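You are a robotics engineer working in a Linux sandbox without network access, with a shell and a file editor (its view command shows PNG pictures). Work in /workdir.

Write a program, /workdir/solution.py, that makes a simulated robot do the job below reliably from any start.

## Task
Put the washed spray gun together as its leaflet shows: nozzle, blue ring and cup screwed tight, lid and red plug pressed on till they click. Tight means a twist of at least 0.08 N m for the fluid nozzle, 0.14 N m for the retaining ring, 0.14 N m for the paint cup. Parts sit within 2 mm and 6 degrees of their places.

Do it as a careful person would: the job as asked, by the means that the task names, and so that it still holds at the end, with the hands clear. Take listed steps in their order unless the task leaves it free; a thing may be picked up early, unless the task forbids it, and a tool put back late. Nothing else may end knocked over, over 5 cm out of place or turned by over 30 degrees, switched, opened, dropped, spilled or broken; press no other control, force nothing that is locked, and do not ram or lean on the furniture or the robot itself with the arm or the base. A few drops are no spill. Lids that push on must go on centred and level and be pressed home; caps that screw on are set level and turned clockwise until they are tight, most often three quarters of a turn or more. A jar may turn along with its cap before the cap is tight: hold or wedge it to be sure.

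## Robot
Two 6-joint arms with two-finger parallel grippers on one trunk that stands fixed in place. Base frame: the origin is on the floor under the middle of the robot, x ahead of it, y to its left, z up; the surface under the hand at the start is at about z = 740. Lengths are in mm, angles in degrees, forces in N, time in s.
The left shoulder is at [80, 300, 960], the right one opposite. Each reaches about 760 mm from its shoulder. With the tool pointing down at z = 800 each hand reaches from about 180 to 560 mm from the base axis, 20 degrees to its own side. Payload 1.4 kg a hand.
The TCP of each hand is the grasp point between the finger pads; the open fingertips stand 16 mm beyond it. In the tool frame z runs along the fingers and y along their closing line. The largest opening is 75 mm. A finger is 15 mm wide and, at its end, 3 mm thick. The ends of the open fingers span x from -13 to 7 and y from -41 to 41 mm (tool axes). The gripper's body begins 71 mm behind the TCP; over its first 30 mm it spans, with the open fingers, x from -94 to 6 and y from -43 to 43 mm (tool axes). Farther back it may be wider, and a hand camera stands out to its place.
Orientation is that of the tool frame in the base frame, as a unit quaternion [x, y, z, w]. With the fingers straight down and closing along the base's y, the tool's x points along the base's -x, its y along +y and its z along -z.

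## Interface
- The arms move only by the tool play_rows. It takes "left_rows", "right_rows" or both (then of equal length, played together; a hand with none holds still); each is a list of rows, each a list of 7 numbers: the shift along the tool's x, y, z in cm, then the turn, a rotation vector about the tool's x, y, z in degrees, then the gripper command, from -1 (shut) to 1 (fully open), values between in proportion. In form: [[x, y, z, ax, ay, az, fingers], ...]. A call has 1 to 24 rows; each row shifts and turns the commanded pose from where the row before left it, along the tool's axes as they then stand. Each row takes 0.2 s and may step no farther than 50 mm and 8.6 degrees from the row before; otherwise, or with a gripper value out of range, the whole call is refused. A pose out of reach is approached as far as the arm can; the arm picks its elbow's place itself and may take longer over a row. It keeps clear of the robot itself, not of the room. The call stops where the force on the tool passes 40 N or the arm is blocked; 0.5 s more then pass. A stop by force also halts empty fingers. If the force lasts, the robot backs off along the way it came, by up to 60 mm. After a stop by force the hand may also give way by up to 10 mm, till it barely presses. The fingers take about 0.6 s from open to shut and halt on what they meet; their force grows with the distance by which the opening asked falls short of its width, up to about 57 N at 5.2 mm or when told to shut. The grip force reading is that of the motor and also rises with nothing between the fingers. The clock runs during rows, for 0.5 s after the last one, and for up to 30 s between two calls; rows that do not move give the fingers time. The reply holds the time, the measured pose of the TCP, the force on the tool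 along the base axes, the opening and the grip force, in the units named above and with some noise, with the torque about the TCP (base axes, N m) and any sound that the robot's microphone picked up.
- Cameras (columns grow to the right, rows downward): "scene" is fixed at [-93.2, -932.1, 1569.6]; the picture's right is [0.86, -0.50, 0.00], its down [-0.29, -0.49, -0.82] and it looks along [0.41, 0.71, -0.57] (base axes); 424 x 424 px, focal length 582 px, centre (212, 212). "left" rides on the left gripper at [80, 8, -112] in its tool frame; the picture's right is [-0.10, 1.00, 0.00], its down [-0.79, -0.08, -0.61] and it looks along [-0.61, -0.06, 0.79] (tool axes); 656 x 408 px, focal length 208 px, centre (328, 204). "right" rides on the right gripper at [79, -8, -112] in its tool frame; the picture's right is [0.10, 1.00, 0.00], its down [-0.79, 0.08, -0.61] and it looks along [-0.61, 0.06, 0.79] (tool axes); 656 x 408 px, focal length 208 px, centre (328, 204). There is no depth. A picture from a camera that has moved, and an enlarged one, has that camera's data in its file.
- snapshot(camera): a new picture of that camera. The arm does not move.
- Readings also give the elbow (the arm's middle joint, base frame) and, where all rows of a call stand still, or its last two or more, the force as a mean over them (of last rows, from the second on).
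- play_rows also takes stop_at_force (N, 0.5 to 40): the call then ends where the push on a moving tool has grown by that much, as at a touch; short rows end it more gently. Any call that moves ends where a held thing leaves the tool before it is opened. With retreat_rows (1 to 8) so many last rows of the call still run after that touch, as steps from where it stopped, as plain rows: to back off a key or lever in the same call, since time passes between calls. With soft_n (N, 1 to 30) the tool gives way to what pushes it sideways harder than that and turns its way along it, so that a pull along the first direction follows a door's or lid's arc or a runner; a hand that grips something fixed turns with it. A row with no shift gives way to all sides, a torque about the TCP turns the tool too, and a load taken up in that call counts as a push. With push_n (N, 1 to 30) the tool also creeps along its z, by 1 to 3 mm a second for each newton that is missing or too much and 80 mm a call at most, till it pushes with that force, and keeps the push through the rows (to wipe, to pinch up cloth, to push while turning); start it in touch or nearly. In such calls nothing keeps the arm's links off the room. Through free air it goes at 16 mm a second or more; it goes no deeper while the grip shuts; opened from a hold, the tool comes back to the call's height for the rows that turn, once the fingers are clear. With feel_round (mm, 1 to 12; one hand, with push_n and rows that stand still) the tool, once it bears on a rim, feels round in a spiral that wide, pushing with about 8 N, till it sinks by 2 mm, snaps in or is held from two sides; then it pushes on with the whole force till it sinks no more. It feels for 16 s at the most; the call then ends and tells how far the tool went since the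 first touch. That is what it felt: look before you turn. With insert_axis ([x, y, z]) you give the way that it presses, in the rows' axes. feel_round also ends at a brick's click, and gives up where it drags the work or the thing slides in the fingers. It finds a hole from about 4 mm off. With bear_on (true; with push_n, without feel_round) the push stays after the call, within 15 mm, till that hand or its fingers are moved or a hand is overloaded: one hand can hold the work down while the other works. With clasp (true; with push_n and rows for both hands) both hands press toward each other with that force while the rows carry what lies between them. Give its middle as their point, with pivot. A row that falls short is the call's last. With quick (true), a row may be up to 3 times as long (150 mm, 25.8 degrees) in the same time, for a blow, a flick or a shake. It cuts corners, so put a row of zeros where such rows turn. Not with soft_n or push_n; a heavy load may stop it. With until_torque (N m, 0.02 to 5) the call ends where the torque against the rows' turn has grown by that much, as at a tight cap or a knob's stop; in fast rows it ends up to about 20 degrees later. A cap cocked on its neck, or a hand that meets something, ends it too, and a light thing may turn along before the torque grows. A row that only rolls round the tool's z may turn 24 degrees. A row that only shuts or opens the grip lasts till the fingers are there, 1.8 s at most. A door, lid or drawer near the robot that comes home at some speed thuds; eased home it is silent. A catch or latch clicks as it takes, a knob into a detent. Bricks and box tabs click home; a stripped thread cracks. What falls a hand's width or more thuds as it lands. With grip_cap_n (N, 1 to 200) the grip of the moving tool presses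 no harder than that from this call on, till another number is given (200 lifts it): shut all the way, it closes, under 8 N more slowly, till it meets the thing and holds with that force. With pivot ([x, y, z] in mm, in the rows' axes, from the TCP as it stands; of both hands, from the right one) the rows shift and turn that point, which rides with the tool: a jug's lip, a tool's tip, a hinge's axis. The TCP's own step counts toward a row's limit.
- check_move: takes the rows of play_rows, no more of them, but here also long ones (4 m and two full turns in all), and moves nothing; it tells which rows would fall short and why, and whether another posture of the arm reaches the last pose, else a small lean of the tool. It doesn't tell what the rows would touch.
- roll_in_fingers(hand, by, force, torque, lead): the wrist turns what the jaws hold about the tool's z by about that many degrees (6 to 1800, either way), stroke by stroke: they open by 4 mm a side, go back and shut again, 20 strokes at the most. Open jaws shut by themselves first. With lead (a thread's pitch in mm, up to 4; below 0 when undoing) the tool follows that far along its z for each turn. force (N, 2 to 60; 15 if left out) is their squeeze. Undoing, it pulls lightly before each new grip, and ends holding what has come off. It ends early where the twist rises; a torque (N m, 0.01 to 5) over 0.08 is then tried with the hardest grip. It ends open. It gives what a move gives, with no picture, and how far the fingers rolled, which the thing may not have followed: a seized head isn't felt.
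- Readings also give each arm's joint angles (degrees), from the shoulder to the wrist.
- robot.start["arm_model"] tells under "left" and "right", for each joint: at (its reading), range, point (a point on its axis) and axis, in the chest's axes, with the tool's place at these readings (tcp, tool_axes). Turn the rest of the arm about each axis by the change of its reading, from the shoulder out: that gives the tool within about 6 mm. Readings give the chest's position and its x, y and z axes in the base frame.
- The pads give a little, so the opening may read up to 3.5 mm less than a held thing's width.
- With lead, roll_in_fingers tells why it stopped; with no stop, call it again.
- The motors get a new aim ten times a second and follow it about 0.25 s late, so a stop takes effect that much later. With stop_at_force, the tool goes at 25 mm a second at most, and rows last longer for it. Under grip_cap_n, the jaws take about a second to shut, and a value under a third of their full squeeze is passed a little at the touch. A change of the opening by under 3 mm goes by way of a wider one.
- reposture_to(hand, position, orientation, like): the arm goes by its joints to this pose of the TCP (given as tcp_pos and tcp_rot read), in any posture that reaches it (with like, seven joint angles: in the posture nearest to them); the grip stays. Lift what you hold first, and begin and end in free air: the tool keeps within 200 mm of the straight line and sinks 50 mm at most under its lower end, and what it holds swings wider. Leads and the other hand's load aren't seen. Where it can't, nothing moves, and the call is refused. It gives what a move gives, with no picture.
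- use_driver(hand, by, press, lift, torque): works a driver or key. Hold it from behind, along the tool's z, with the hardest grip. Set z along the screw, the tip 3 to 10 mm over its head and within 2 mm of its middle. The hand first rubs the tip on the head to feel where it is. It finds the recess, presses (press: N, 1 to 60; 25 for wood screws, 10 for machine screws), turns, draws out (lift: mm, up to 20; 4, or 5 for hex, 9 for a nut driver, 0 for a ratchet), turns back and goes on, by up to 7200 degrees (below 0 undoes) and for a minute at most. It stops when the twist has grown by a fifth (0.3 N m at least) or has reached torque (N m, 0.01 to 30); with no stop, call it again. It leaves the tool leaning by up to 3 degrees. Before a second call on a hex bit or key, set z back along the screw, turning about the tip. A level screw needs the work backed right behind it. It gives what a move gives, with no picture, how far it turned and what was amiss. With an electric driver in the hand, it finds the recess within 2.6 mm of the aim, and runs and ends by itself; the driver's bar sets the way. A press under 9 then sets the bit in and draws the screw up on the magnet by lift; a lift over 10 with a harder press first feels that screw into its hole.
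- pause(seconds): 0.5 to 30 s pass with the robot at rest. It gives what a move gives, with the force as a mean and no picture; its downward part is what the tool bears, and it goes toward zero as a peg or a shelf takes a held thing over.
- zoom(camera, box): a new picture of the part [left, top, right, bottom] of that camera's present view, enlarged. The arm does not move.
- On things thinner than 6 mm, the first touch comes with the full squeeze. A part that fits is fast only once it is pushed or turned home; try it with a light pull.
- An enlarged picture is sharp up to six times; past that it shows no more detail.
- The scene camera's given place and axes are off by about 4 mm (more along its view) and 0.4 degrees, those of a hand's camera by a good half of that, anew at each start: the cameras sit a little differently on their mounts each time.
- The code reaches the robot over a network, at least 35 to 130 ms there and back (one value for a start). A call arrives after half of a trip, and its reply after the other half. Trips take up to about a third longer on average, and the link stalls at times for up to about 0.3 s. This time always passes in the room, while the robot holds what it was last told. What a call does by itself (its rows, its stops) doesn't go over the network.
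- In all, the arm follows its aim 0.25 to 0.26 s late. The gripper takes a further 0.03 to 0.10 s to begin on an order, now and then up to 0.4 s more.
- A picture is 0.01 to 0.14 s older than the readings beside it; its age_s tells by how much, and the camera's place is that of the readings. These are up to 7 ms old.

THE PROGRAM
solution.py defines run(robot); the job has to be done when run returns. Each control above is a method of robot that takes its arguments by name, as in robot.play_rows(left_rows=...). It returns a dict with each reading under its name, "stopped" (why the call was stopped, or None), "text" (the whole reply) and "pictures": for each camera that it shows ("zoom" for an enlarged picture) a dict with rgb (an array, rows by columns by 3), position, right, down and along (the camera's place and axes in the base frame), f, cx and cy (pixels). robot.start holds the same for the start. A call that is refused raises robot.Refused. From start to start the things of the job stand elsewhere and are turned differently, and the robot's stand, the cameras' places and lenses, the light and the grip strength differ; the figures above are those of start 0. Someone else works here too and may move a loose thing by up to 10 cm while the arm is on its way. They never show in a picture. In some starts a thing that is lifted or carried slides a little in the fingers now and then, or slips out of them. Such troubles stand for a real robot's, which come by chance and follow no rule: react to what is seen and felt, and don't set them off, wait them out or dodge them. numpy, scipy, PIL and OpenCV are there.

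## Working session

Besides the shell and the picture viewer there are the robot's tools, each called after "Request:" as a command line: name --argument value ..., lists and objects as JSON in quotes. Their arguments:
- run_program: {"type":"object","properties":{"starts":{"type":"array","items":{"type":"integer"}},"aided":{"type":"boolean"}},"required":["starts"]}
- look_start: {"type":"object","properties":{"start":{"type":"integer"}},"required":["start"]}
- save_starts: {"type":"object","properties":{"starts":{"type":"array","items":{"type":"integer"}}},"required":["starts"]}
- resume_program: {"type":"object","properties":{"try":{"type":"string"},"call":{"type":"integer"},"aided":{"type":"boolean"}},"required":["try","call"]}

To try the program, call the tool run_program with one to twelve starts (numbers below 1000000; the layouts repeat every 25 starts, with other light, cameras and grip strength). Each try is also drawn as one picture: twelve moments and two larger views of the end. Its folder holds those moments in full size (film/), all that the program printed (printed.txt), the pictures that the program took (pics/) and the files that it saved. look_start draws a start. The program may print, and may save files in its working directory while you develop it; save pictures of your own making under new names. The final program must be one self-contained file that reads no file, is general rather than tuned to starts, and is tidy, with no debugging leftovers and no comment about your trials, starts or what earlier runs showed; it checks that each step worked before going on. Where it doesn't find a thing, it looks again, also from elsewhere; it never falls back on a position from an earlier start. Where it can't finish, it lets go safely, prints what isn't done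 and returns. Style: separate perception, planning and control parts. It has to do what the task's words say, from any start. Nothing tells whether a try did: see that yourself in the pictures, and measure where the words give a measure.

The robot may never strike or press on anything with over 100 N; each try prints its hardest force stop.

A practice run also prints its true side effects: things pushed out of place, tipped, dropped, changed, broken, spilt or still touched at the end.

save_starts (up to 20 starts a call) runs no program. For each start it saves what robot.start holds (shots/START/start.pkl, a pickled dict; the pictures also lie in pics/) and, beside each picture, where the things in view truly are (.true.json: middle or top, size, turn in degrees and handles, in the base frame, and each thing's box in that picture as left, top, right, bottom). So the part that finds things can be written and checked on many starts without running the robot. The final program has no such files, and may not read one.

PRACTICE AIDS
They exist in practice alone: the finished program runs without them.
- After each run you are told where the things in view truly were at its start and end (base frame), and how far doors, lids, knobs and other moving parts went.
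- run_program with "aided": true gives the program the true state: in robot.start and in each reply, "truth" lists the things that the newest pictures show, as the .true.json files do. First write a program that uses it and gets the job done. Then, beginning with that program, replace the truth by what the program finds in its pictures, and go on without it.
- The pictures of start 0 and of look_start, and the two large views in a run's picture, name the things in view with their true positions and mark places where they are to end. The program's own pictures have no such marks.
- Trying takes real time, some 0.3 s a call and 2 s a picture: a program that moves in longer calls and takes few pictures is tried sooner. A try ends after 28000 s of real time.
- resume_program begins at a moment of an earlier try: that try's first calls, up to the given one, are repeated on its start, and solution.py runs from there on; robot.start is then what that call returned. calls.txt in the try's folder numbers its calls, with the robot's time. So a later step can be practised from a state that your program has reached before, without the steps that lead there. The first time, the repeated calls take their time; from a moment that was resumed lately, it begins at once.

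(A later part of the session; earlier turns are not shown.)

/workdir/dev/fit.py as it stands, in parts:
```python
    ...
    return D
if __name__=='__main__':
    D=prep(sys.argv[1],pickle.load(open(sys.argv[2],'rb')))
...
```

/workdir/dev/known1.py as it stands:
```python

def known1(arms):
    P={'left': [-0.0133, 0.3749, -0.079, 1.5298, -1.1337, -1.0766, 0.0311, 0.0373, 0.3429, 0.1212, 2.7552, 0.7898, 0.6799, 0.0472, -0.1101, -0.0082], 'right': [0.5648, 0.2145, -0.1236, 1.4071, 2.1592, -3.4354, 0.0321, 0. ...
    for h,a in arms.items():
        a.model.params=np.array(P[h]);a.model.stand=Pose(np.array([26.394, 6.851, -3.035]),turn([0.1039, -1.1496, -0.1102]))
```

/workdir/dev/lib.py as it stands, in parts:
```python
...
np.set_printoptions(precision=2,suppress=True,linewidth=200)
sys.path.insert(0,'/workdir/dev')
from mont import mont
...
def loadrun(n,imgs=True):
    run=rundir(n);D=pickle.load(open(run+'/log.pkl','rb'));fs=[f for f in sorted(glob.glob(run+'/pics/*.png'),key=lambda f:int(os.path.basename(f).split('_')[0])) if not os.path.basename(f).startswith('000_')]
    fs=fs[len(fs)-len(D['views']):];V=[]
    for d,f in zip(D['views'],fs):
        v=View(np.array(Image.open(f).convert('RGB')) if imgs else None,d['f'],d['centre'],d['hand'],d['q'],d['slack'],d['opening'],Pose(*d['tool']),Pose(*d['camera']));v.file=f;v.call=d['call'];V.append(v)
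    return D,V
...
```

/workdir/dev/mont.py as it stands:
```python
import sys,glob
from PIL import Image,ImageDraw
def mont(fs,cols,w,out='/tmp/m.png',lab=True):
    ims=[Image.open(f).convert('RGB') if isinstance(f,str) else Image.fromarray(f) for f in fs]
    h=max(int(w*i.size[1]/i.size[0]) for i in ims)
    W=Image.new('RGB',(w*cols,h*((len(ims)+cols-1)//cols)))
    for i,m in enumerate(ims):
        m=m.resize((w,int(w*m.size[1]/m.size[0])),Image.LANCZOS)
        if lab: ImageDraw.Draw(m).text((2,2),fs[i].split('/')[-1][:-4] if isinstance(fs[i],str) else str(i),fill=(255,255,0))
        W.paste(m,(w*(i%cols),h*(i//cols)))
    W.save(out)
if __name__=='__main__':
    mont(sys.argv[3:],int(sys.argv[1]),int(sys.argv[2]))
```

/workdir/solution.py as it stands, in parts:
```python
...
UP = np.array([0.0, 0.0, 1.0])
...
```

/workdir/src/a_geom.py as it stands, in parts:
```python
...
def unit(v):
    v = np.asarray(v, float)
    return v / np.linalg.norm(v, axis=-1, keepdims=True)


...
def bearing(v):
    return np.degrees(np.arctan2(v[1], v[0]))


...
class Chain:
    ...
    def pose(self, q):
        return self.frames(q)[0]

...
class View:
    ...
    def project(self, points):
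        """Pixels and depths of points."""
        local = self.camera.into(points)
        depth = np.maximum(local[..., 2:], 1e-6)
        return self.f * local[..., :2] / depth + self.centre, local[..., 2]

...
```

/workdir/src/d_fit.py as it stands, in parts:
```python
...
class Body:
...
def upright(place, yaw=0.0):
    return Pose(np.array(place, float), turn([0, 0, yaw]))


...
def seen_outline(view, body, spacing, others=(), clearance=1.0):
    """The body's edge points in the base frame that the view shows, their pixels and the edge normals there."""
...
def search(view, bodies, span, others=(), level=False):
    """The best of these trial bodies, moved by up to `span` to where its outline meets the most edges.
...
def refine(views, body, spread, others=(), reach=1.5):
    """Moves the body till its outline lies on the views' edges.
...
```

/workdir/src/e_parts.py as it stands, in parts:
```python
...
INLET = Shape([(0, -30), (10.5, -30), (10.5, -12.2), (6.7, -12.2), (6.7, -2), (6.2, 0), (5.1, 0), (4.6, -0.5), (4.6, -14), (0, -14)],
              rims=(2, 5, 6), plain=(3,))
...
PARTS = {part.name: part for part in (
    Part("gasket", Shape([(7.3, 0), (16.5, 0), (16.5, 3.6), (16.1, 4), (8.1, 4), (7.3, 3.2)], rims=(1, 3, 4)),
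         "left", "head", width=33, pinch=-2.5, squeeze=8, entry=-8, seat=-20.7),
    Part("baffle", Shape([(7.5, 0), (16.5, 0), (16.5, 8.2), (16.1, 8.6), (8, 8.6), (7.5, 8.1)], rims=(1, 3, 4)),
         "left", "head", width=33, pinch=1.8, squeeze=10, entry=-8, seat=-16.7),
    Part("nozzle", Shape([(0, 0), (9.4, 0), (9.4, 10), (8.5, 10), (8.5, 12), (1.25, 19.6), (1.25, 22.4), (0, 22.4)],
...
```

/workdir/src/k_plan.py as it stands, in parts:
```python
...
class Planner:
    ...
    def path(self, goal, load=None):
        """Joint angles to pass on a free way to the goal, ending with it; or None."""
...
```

View /tmp/m.png

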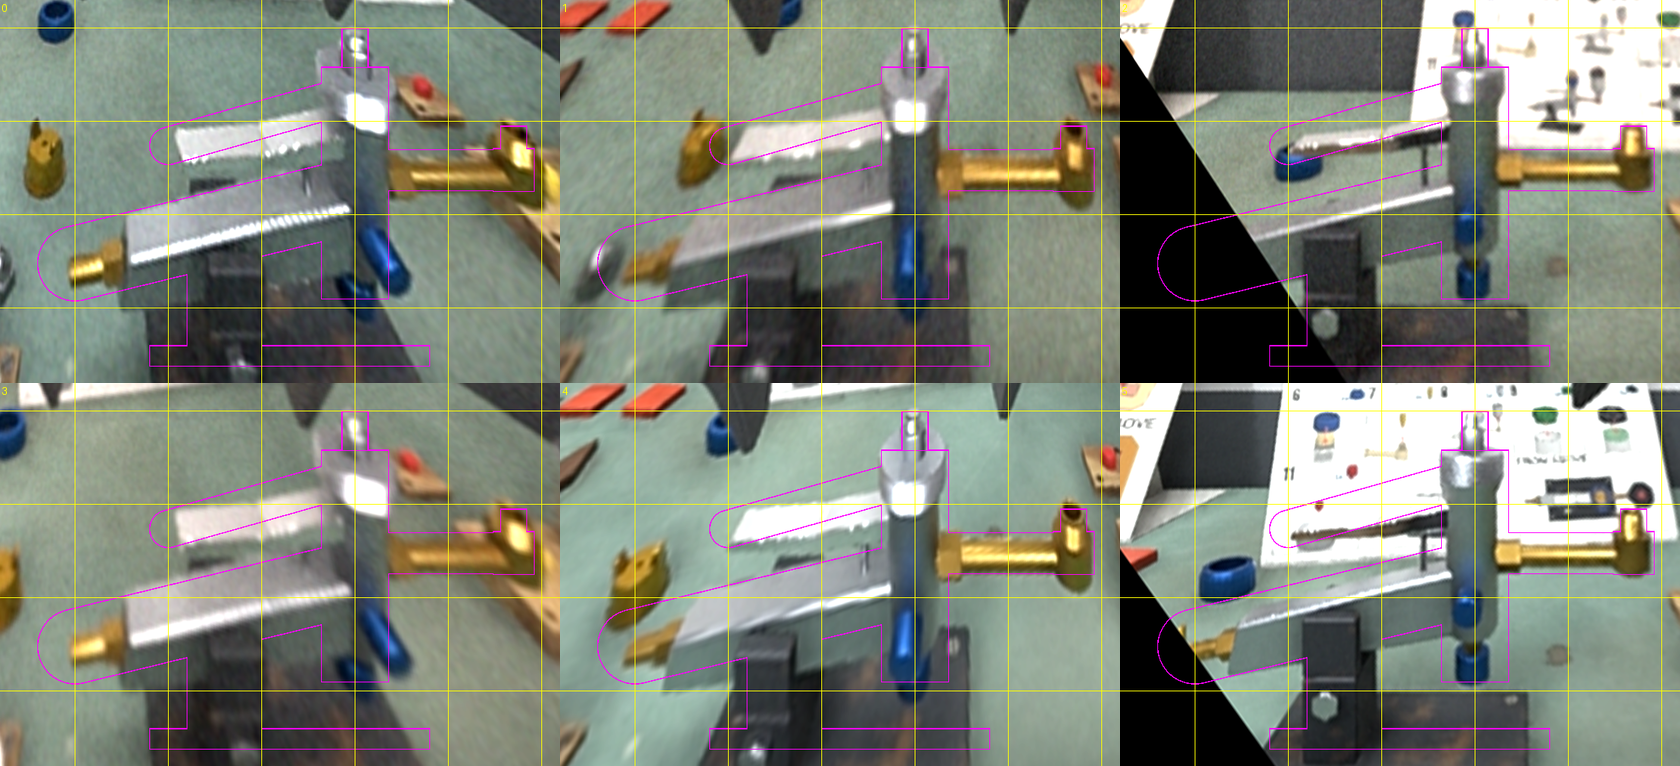

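```bash
cd /workdir && cat dev/dims.py | head -50; python3 - <<'EOF'
import sys;sys.path.insert(0,'/workdir/dev')
from lib import *
ims=[]
for r in (18,19,20,21,23):
    D,V=loadrun(r);print(r,[(v.call,v.hand[0],int(v.f)) for v in V])
    ims+=[np.ascontiguousarray(cv2.putText(v.rgb[::-1,::-1].copy(),f'{r}:{v.call}',(5,40),0,1.3,(255,255,0),3)) for v in V]
print(len(ims));mont(ims,8,210,lab=False)
EOF
```

```text
import sys;sys.path.insert(0,'dev')
from lib import *
D,V=loadrun(8);D7,V7=loadrun(7)
exec(open('dev/known1.py').read())
class O: pass
o=O();o.model=O();known1({'left':o});ST=o.model.stand
for v in V7: v.tool=ST@v.tool;v.camera=ST@v.camera
def hexl(af,z0,z1):
    c=np.array([[np.cos(a),np.sin(a)] for a in np.radians(np.arange(0,420,60))])*af/np.sqrt(3)
    return np.array([[[*c[i],z],[*c[i+1],z]] for i in range(6) for z in (z0,z1)]+[[[*c[i],z0],[*c[i],z1]] for i in range(6)])
def horns(x0,x1,x2,x3,w,z0,z1):
    L=[]
    for s in (1,-1):
        for y in (w,-w): L+=[[(s*x0,y,z0),(s*x1,y,z1)],[(s*x3,y,z0),(s*x2,y,z1)],[(s*x1,y,z1),(s*x2,y,z1)]]
        L+=[[(s*x,w,z1),(s*x,-w,z1)] for x in (x1,x2)]
    return np.array(L,float)
M={
'gasket':(lambda h,c,b,c2:Shape([(b,0),(16.5,0),(16.5,h-c),(16.5-c,h),(b+c2,h),(b,h-c2)],(1,3,4)),[4,.4,7.3,.8],(455,142,756),[V[0],V[1],V7[18],V7[19]]),
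'baffle':(lambda h,c,b,c2:Shape([(b,0),(16.5,0),(16.5,h-c),(16.5-c,h),(b+c2,h),(b,h-c2)],(1,3,4)),[8.6,.4,7.3,.5],(381,163,740),[V[2],V[3],V7[20],V7[21]]),
'cap':(lambda h,r,z,r2,z2,b,x0,x1,x2,x3,w,z1:Shape([(b,0),(16.5,0),(16.5,h),(r,h),(r,z),(r2,z2),(b,z2)],(1,2,3,5,6),horns(x0,x1,x2,x3,w,z2,z1),(((x0+1,-w,z2),(x2,w,z1)),((-x2,-w,z2),(-x0-1,w,z1))),180),[3,14,21,12,25,2,7,11,13,14,3,35],(569,129,740),[V[4],V[5],V7[22]]),
'nozzle':(lambda h,r,z,r2,z2,z3:Shape([(0,0),(9.4,0),(9.4,h),(r,h),(r,z),(r2,z2),(r2,z3),(0,z3)],(3,6),hexl(19,0,h),(),60,(1,)),[10,8.3,11.5,1.3,19.5,22],(511,225,740),[V[6],V[7],V7[23],V7[24]]),
'ring':(lambda c,z,r,h,b:Shape([(18.5,0),(22-c,0),(22,c),(22,z),(r,h),(b,h),(b,h-3),(18.5,h-3)],(2,4,5)),[1,19,19.3,24,14.6],(605,232,740),[V[8],V[9],V7[25]]),
'filter':(lambda z0,z,r:Shape([(0,z0),(6,z0),(6,z),(r,28),(0,28)],(1,3)),[9,26,4.5],(535,-235,751),[V[16],V[17],V7[34],V7[35]]),
'plug':(lambda z0,z,r:Shape([(0,z0),(7,z0),(7,z),(r,18),(0,18)],(1,3)),[6,16.5,5.5],(620,-225,746),[V[20],V[21],V7[38]]),
'cup':(lambda r0,z0,z,b:Shape([(9,0),(r0,0),(r0,z0),(25,z),(25,85),(b,85),(b,z),(9,z0)],(3,4,5)),[11,14,32,23.6],(535,-290,748),[V[18],V[19],V7[36],V7[37]]),
'strainer':(lambda r0,z,h,b,r1:Shape([(0,0),(r1,0),(r0,2),(r0,z),(25,z),(25,h),(b,h),(b,2),(0,2)],(2,4,5,6)),[22,13,21,18.5,20],(331,-219,740),[V[22],V7[39],V7[40]]),
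'lid':(lambda z,r,h,r2,h2,b,b2:Shape([(25.5,0),(28.5,0),(28.5,z),(r,h),(r2,h),(r2,h2),(b,h2),(b2,h2-1),(b2,14),(25.5,14)],(1,2,3,4,5,6)),[16,26.5,18,7,22,4,3],(360,-335,740),[V[23],V7[41],V7[42]]),
'head':(lambda r,z,r1,z1,r2,z2,r3,z3,r4,z4:Shape([(0,-35),(18,-35),(r4,z4),(r3,z3),(7,z3),(7,z2),(r2,z1),(3.7,z1),(3.7,z),(r,0),(0,0)],(3,4,6,9),plain=(1,7)),[3,-2,0,-8,5.6,-9.5,16.8,-20.7,18,-22.5],(473.5,-59.5,921),[V[10],V[11],V[12],V[13],V7[27],V7[30]]),
'inlet':(lambda r,b,z,r2:Shape([(0,-30),(r2,-30),(r2,z),(6.7,z),(6.7,-2),(r,0),(b,0),(b-.5,-.5),(b-.5,-14),(0,-14)],(2,5,6),plain=(3,)),[6,4.7,-12.2,10.5],(474.7,-144.8,868.5),[V[14],V[15],V7[32]]),
}
ims=[]
for n in sys.argv[1:]:
    fn,p,c,vs=M[n];p=np.array(p,float);s=fn(*p);B=[]
    for v in vs:
        b,_=search(v,[Body(s,upright(c,y)) for y in (np.arange(0,s.period,6) if s.period else [0])],5);B.append(b.pose)
    I=[toned(v,.9) for v in vs];B0=list(B)
    def score(s,sig):
        t=0
        for v,im,b in zip(vs,I,B):
            _,px,nn=seen_outline(v,Body(s,b),.6);sc=v.f/v.project(b.p)[1];o,st=edge_candidates(im,px,nn,3*sig*sc+1,1.5)
            t+=(st*np.exp(-.5*(o/sc/sig)**2)).max(1).mean()
        return t/len(vs)
    for sig in (.6,.4,.3,.2,.15,.12):
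        B=[refine([v],Body(s,b),[1,1,1,.3,.3,5],reach=3*sig+.3).body.pose for v,b in zip(vs,B)]
        for k in range(len(p)):
            tr=[p+np.eye(len(p))[k]*d*sig for d in (0,-1.5,-.7,-.3,.3,.7,1.5)];p=tr[int(np.argmax([score(fn(*t),sig)+(1e-3 if j==0 else 0) for j,t in enumerate(tr)]))]
        s=fn(*p)
    print(n,p,round(score(s,.2),2),*[b.p-c for b in B],[round(bearing(b.R[:,0])) for b in B] if s.period else '')
    ims+=[draw(v,[Body(s,b)],crop=s.reach*1.05)[::-1,::-1].copy() for v,b in list(zip(vs,B))[:2]]
mont(ims,6,280,out=f'/tmp/m_{sys.argv[1]}.png')
18 [(202, 'l', 901), (205, 'l', 932), (217, 'l', 972), (225, 'l', 562), (226, 'r', 959), (231, 'l', 639), (232, 'r', 1099), (237, 'l', 742), (240, 'l', 913), (244, 'l', 952), (253, 'l', 527), (254, 'r', 882), (257, 'l', 705), (258, 'r', 1215), (268, 'l', 769), (269, 'r', 1245)]
19 [(351, 'l', 730), (355, 'r', 1245), (361, 'r', 1245), (369, 'r', 820), (370, 'l', 1237), (373, 'r', 825), (374, 'l', 1245), (383, 'r', 1008)]
20 [(386, 'r', 569), (390, 'r', 542), (399, 'r', 384), (400, 'l', 616), (408, 'r', 425), (409, 'l', 699), (416, 'r', 457), (417, 'l', 765)]
21 [(466, 'r', 479), (469, 'r', 846), (474, 'r', 907), (481, 'r', 355), (482, 'l', 613), (488, 'r', 363), (489, 'l', 630), (498, 'r', 670), (501, 'r', 769), (506, 'r', 799), (513, 'r', 330), (514, 'l', 542), (519, 'r', 336), (520, 'l', 546), (528, 'r', 357), (529, 'l', 600)]
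23 [(545, 'r', 630), (549, 'r', 1245), (556, 'r', 1237), (563, 'r', 309), (564, 'l', 504), (570, 'r', 313), (571, 'l', 513), (579, 'r', 325), (580, 'l', 538), (590, 'r', 332), (591, 'l', 553), (594, 'r', 1032)]
60
```

View /tmp/m.png

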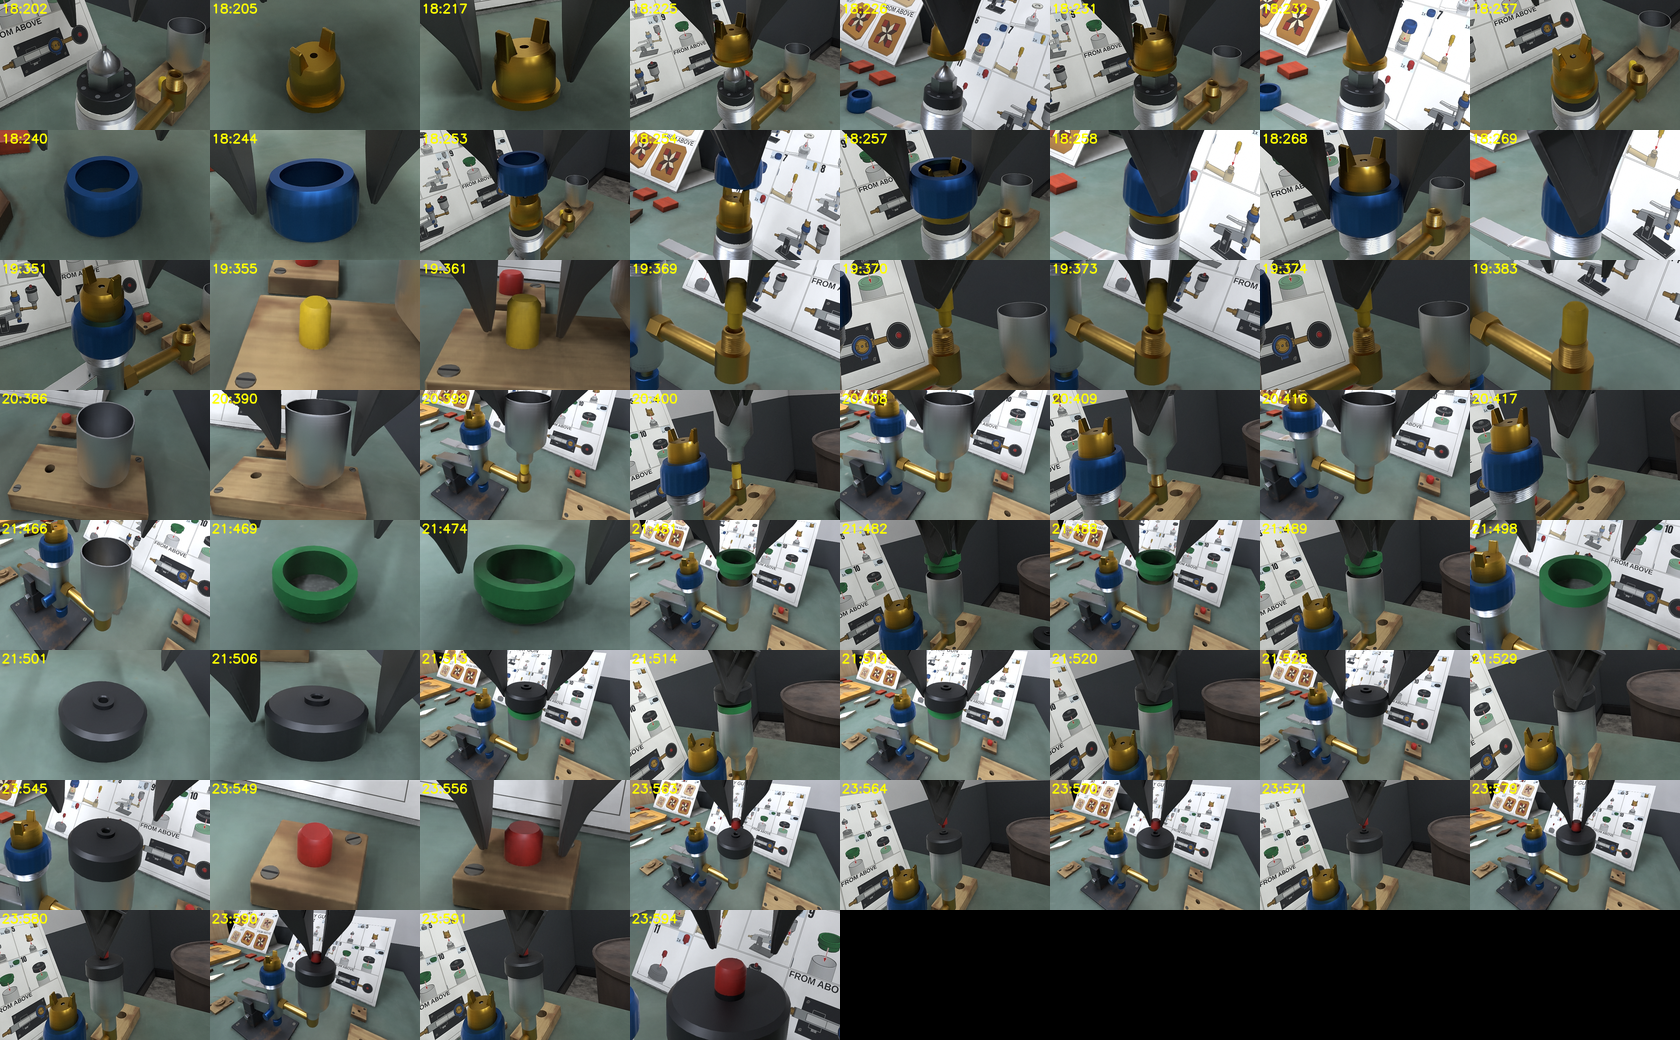

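```bash
cd /workdir && cat > dev/prof.py <<'EOF'
import sys;sys.path.insert(0,'/workdir/dev')
from lib import *
RV={}
def getv(r,c):
    if r not in RV: RV[r]={v.call:v for v in loadrun(r)[1]}
    return RV[r][c]
def prof(v,shape,guess,span=6,zr=None,yaws=(0,),W=420,sp=[2,2,2,1,1,5]):
    b,_=search(v,[Body(shape,upright(guess,y)) for y in yaws],span);f=refine([v],b,sp);b=f.body
    zr=zr or (shape.bottom-8,shape.top+8);h=(zr[1]-zr[0]);k=h/W
    side=unit(np.cross(b.middle-v.camera.p,UP));x,z=np.meshgrid((np.arange(W)-W/2)*k,zr[1]-np.arange(W)*k)
    P=b.pose.p+x[...,None]*side+z[...,None]*b.axis;im=cv2.remap(v.rgb,v.project(P)[0].astype(np.float32),None,cv2.INTER_CUBIC)
    im=np.uint8(np.clip(255*(im/255.)**.7,0,255))
    pts,_,_=seen_outline(v,b,k*7);n=np.cross(side,b.axis);r=pts-v.camera.p;q=v.camera.p+r*(((b.pose.p-v.camera.p)@n)/(r@n))[:,None]-b.pose.p
    for a in q: cv2.circle(im,(int((a@side/k+W/2)*16),int((zr[1]-a@b.axis)/k*16)),14,(255,0,255),-1,cv2.LINE_AA,4)
    for zz in range(int(zr[0])//5*5,int(zr[1])+1,5):
        y=int((zr[1]-zz)/k);cv2.line(im,(0,y),(8,y),(255,255,0));cv2.putText(im,str(zz),(10,y+4),0,.35,(255,255,0))
    for xx in range(-50,51,5): cv2.line(im,(int(xx/k+W/2),W-8),(int(xx/k+W/2),W),(255,255,0))
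    print(b.pose.p,round(f.support,2),round(bearing(b.pose.R[:,0])));return im
if __name__=='__main__':
    S={n:p.shape for n,p in PARTS.items()};H=np.array([473.5,-59.5,921]);I=np.array([474.7,-144.8,868.5])
    ims=[prof(getv(18,217),S['air cap'],(569,129,740),yaws=(-80,)),prof(getv(18,205),S['air cap'],(569,129,740),yaws=(-80,)),prof(getv(18,244),S['ring'],(605,232,740)),
     prof(getv(20,400),S['cup'],I+UP*22,10),prof(getv(20,408),S['cup'],I+UP*3),prof(getv(19,370),S['filter'],I+UP*5,10),prof(getv(19,373),INLET,I,zr=(-48,8)),prof(getv(19,374),INLET,I,zr=(-48,8)),
     prof(getv(23,564),S['plug'],I+UP*95),prof(getv(18,226),S['nozzle'],H-8*UP,yaws=range(0,60,5)),prof(getv(19,351),S['ring'],H-25*UP,zr=(-40,55)),prof(getv(18,269),S['ring'],H-11*UP,zr=(-40,30))]
    mont(ims,4,420,lab=False)
EOF
python3 dev/prof.py
```

```text
[569.31 128.36 738.76] 0.62 -81
[567.05 130.32 739.15] 0.56 -80
[605.26 233.6  740.61] 0.85 0
[ 475.61 -146.58  890.44] 0.51 0
[ 473.71 -145.98  871.2 ] 0.76 0
[ 474.16 -148.04  871.41] 0.57 0
[ 474.75 -144.74  868.45] 0.8 0
[ 474.46 -144.66  868.61] 0.75 0
[ 474.75 -144.3   963.26] 0.55 0
[473.37 -59.48 913.59] 0.59 19
[473.81 -59.01 896.44] 0.72 0
[474.32 -60.46 904.14] 0.4 0
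```

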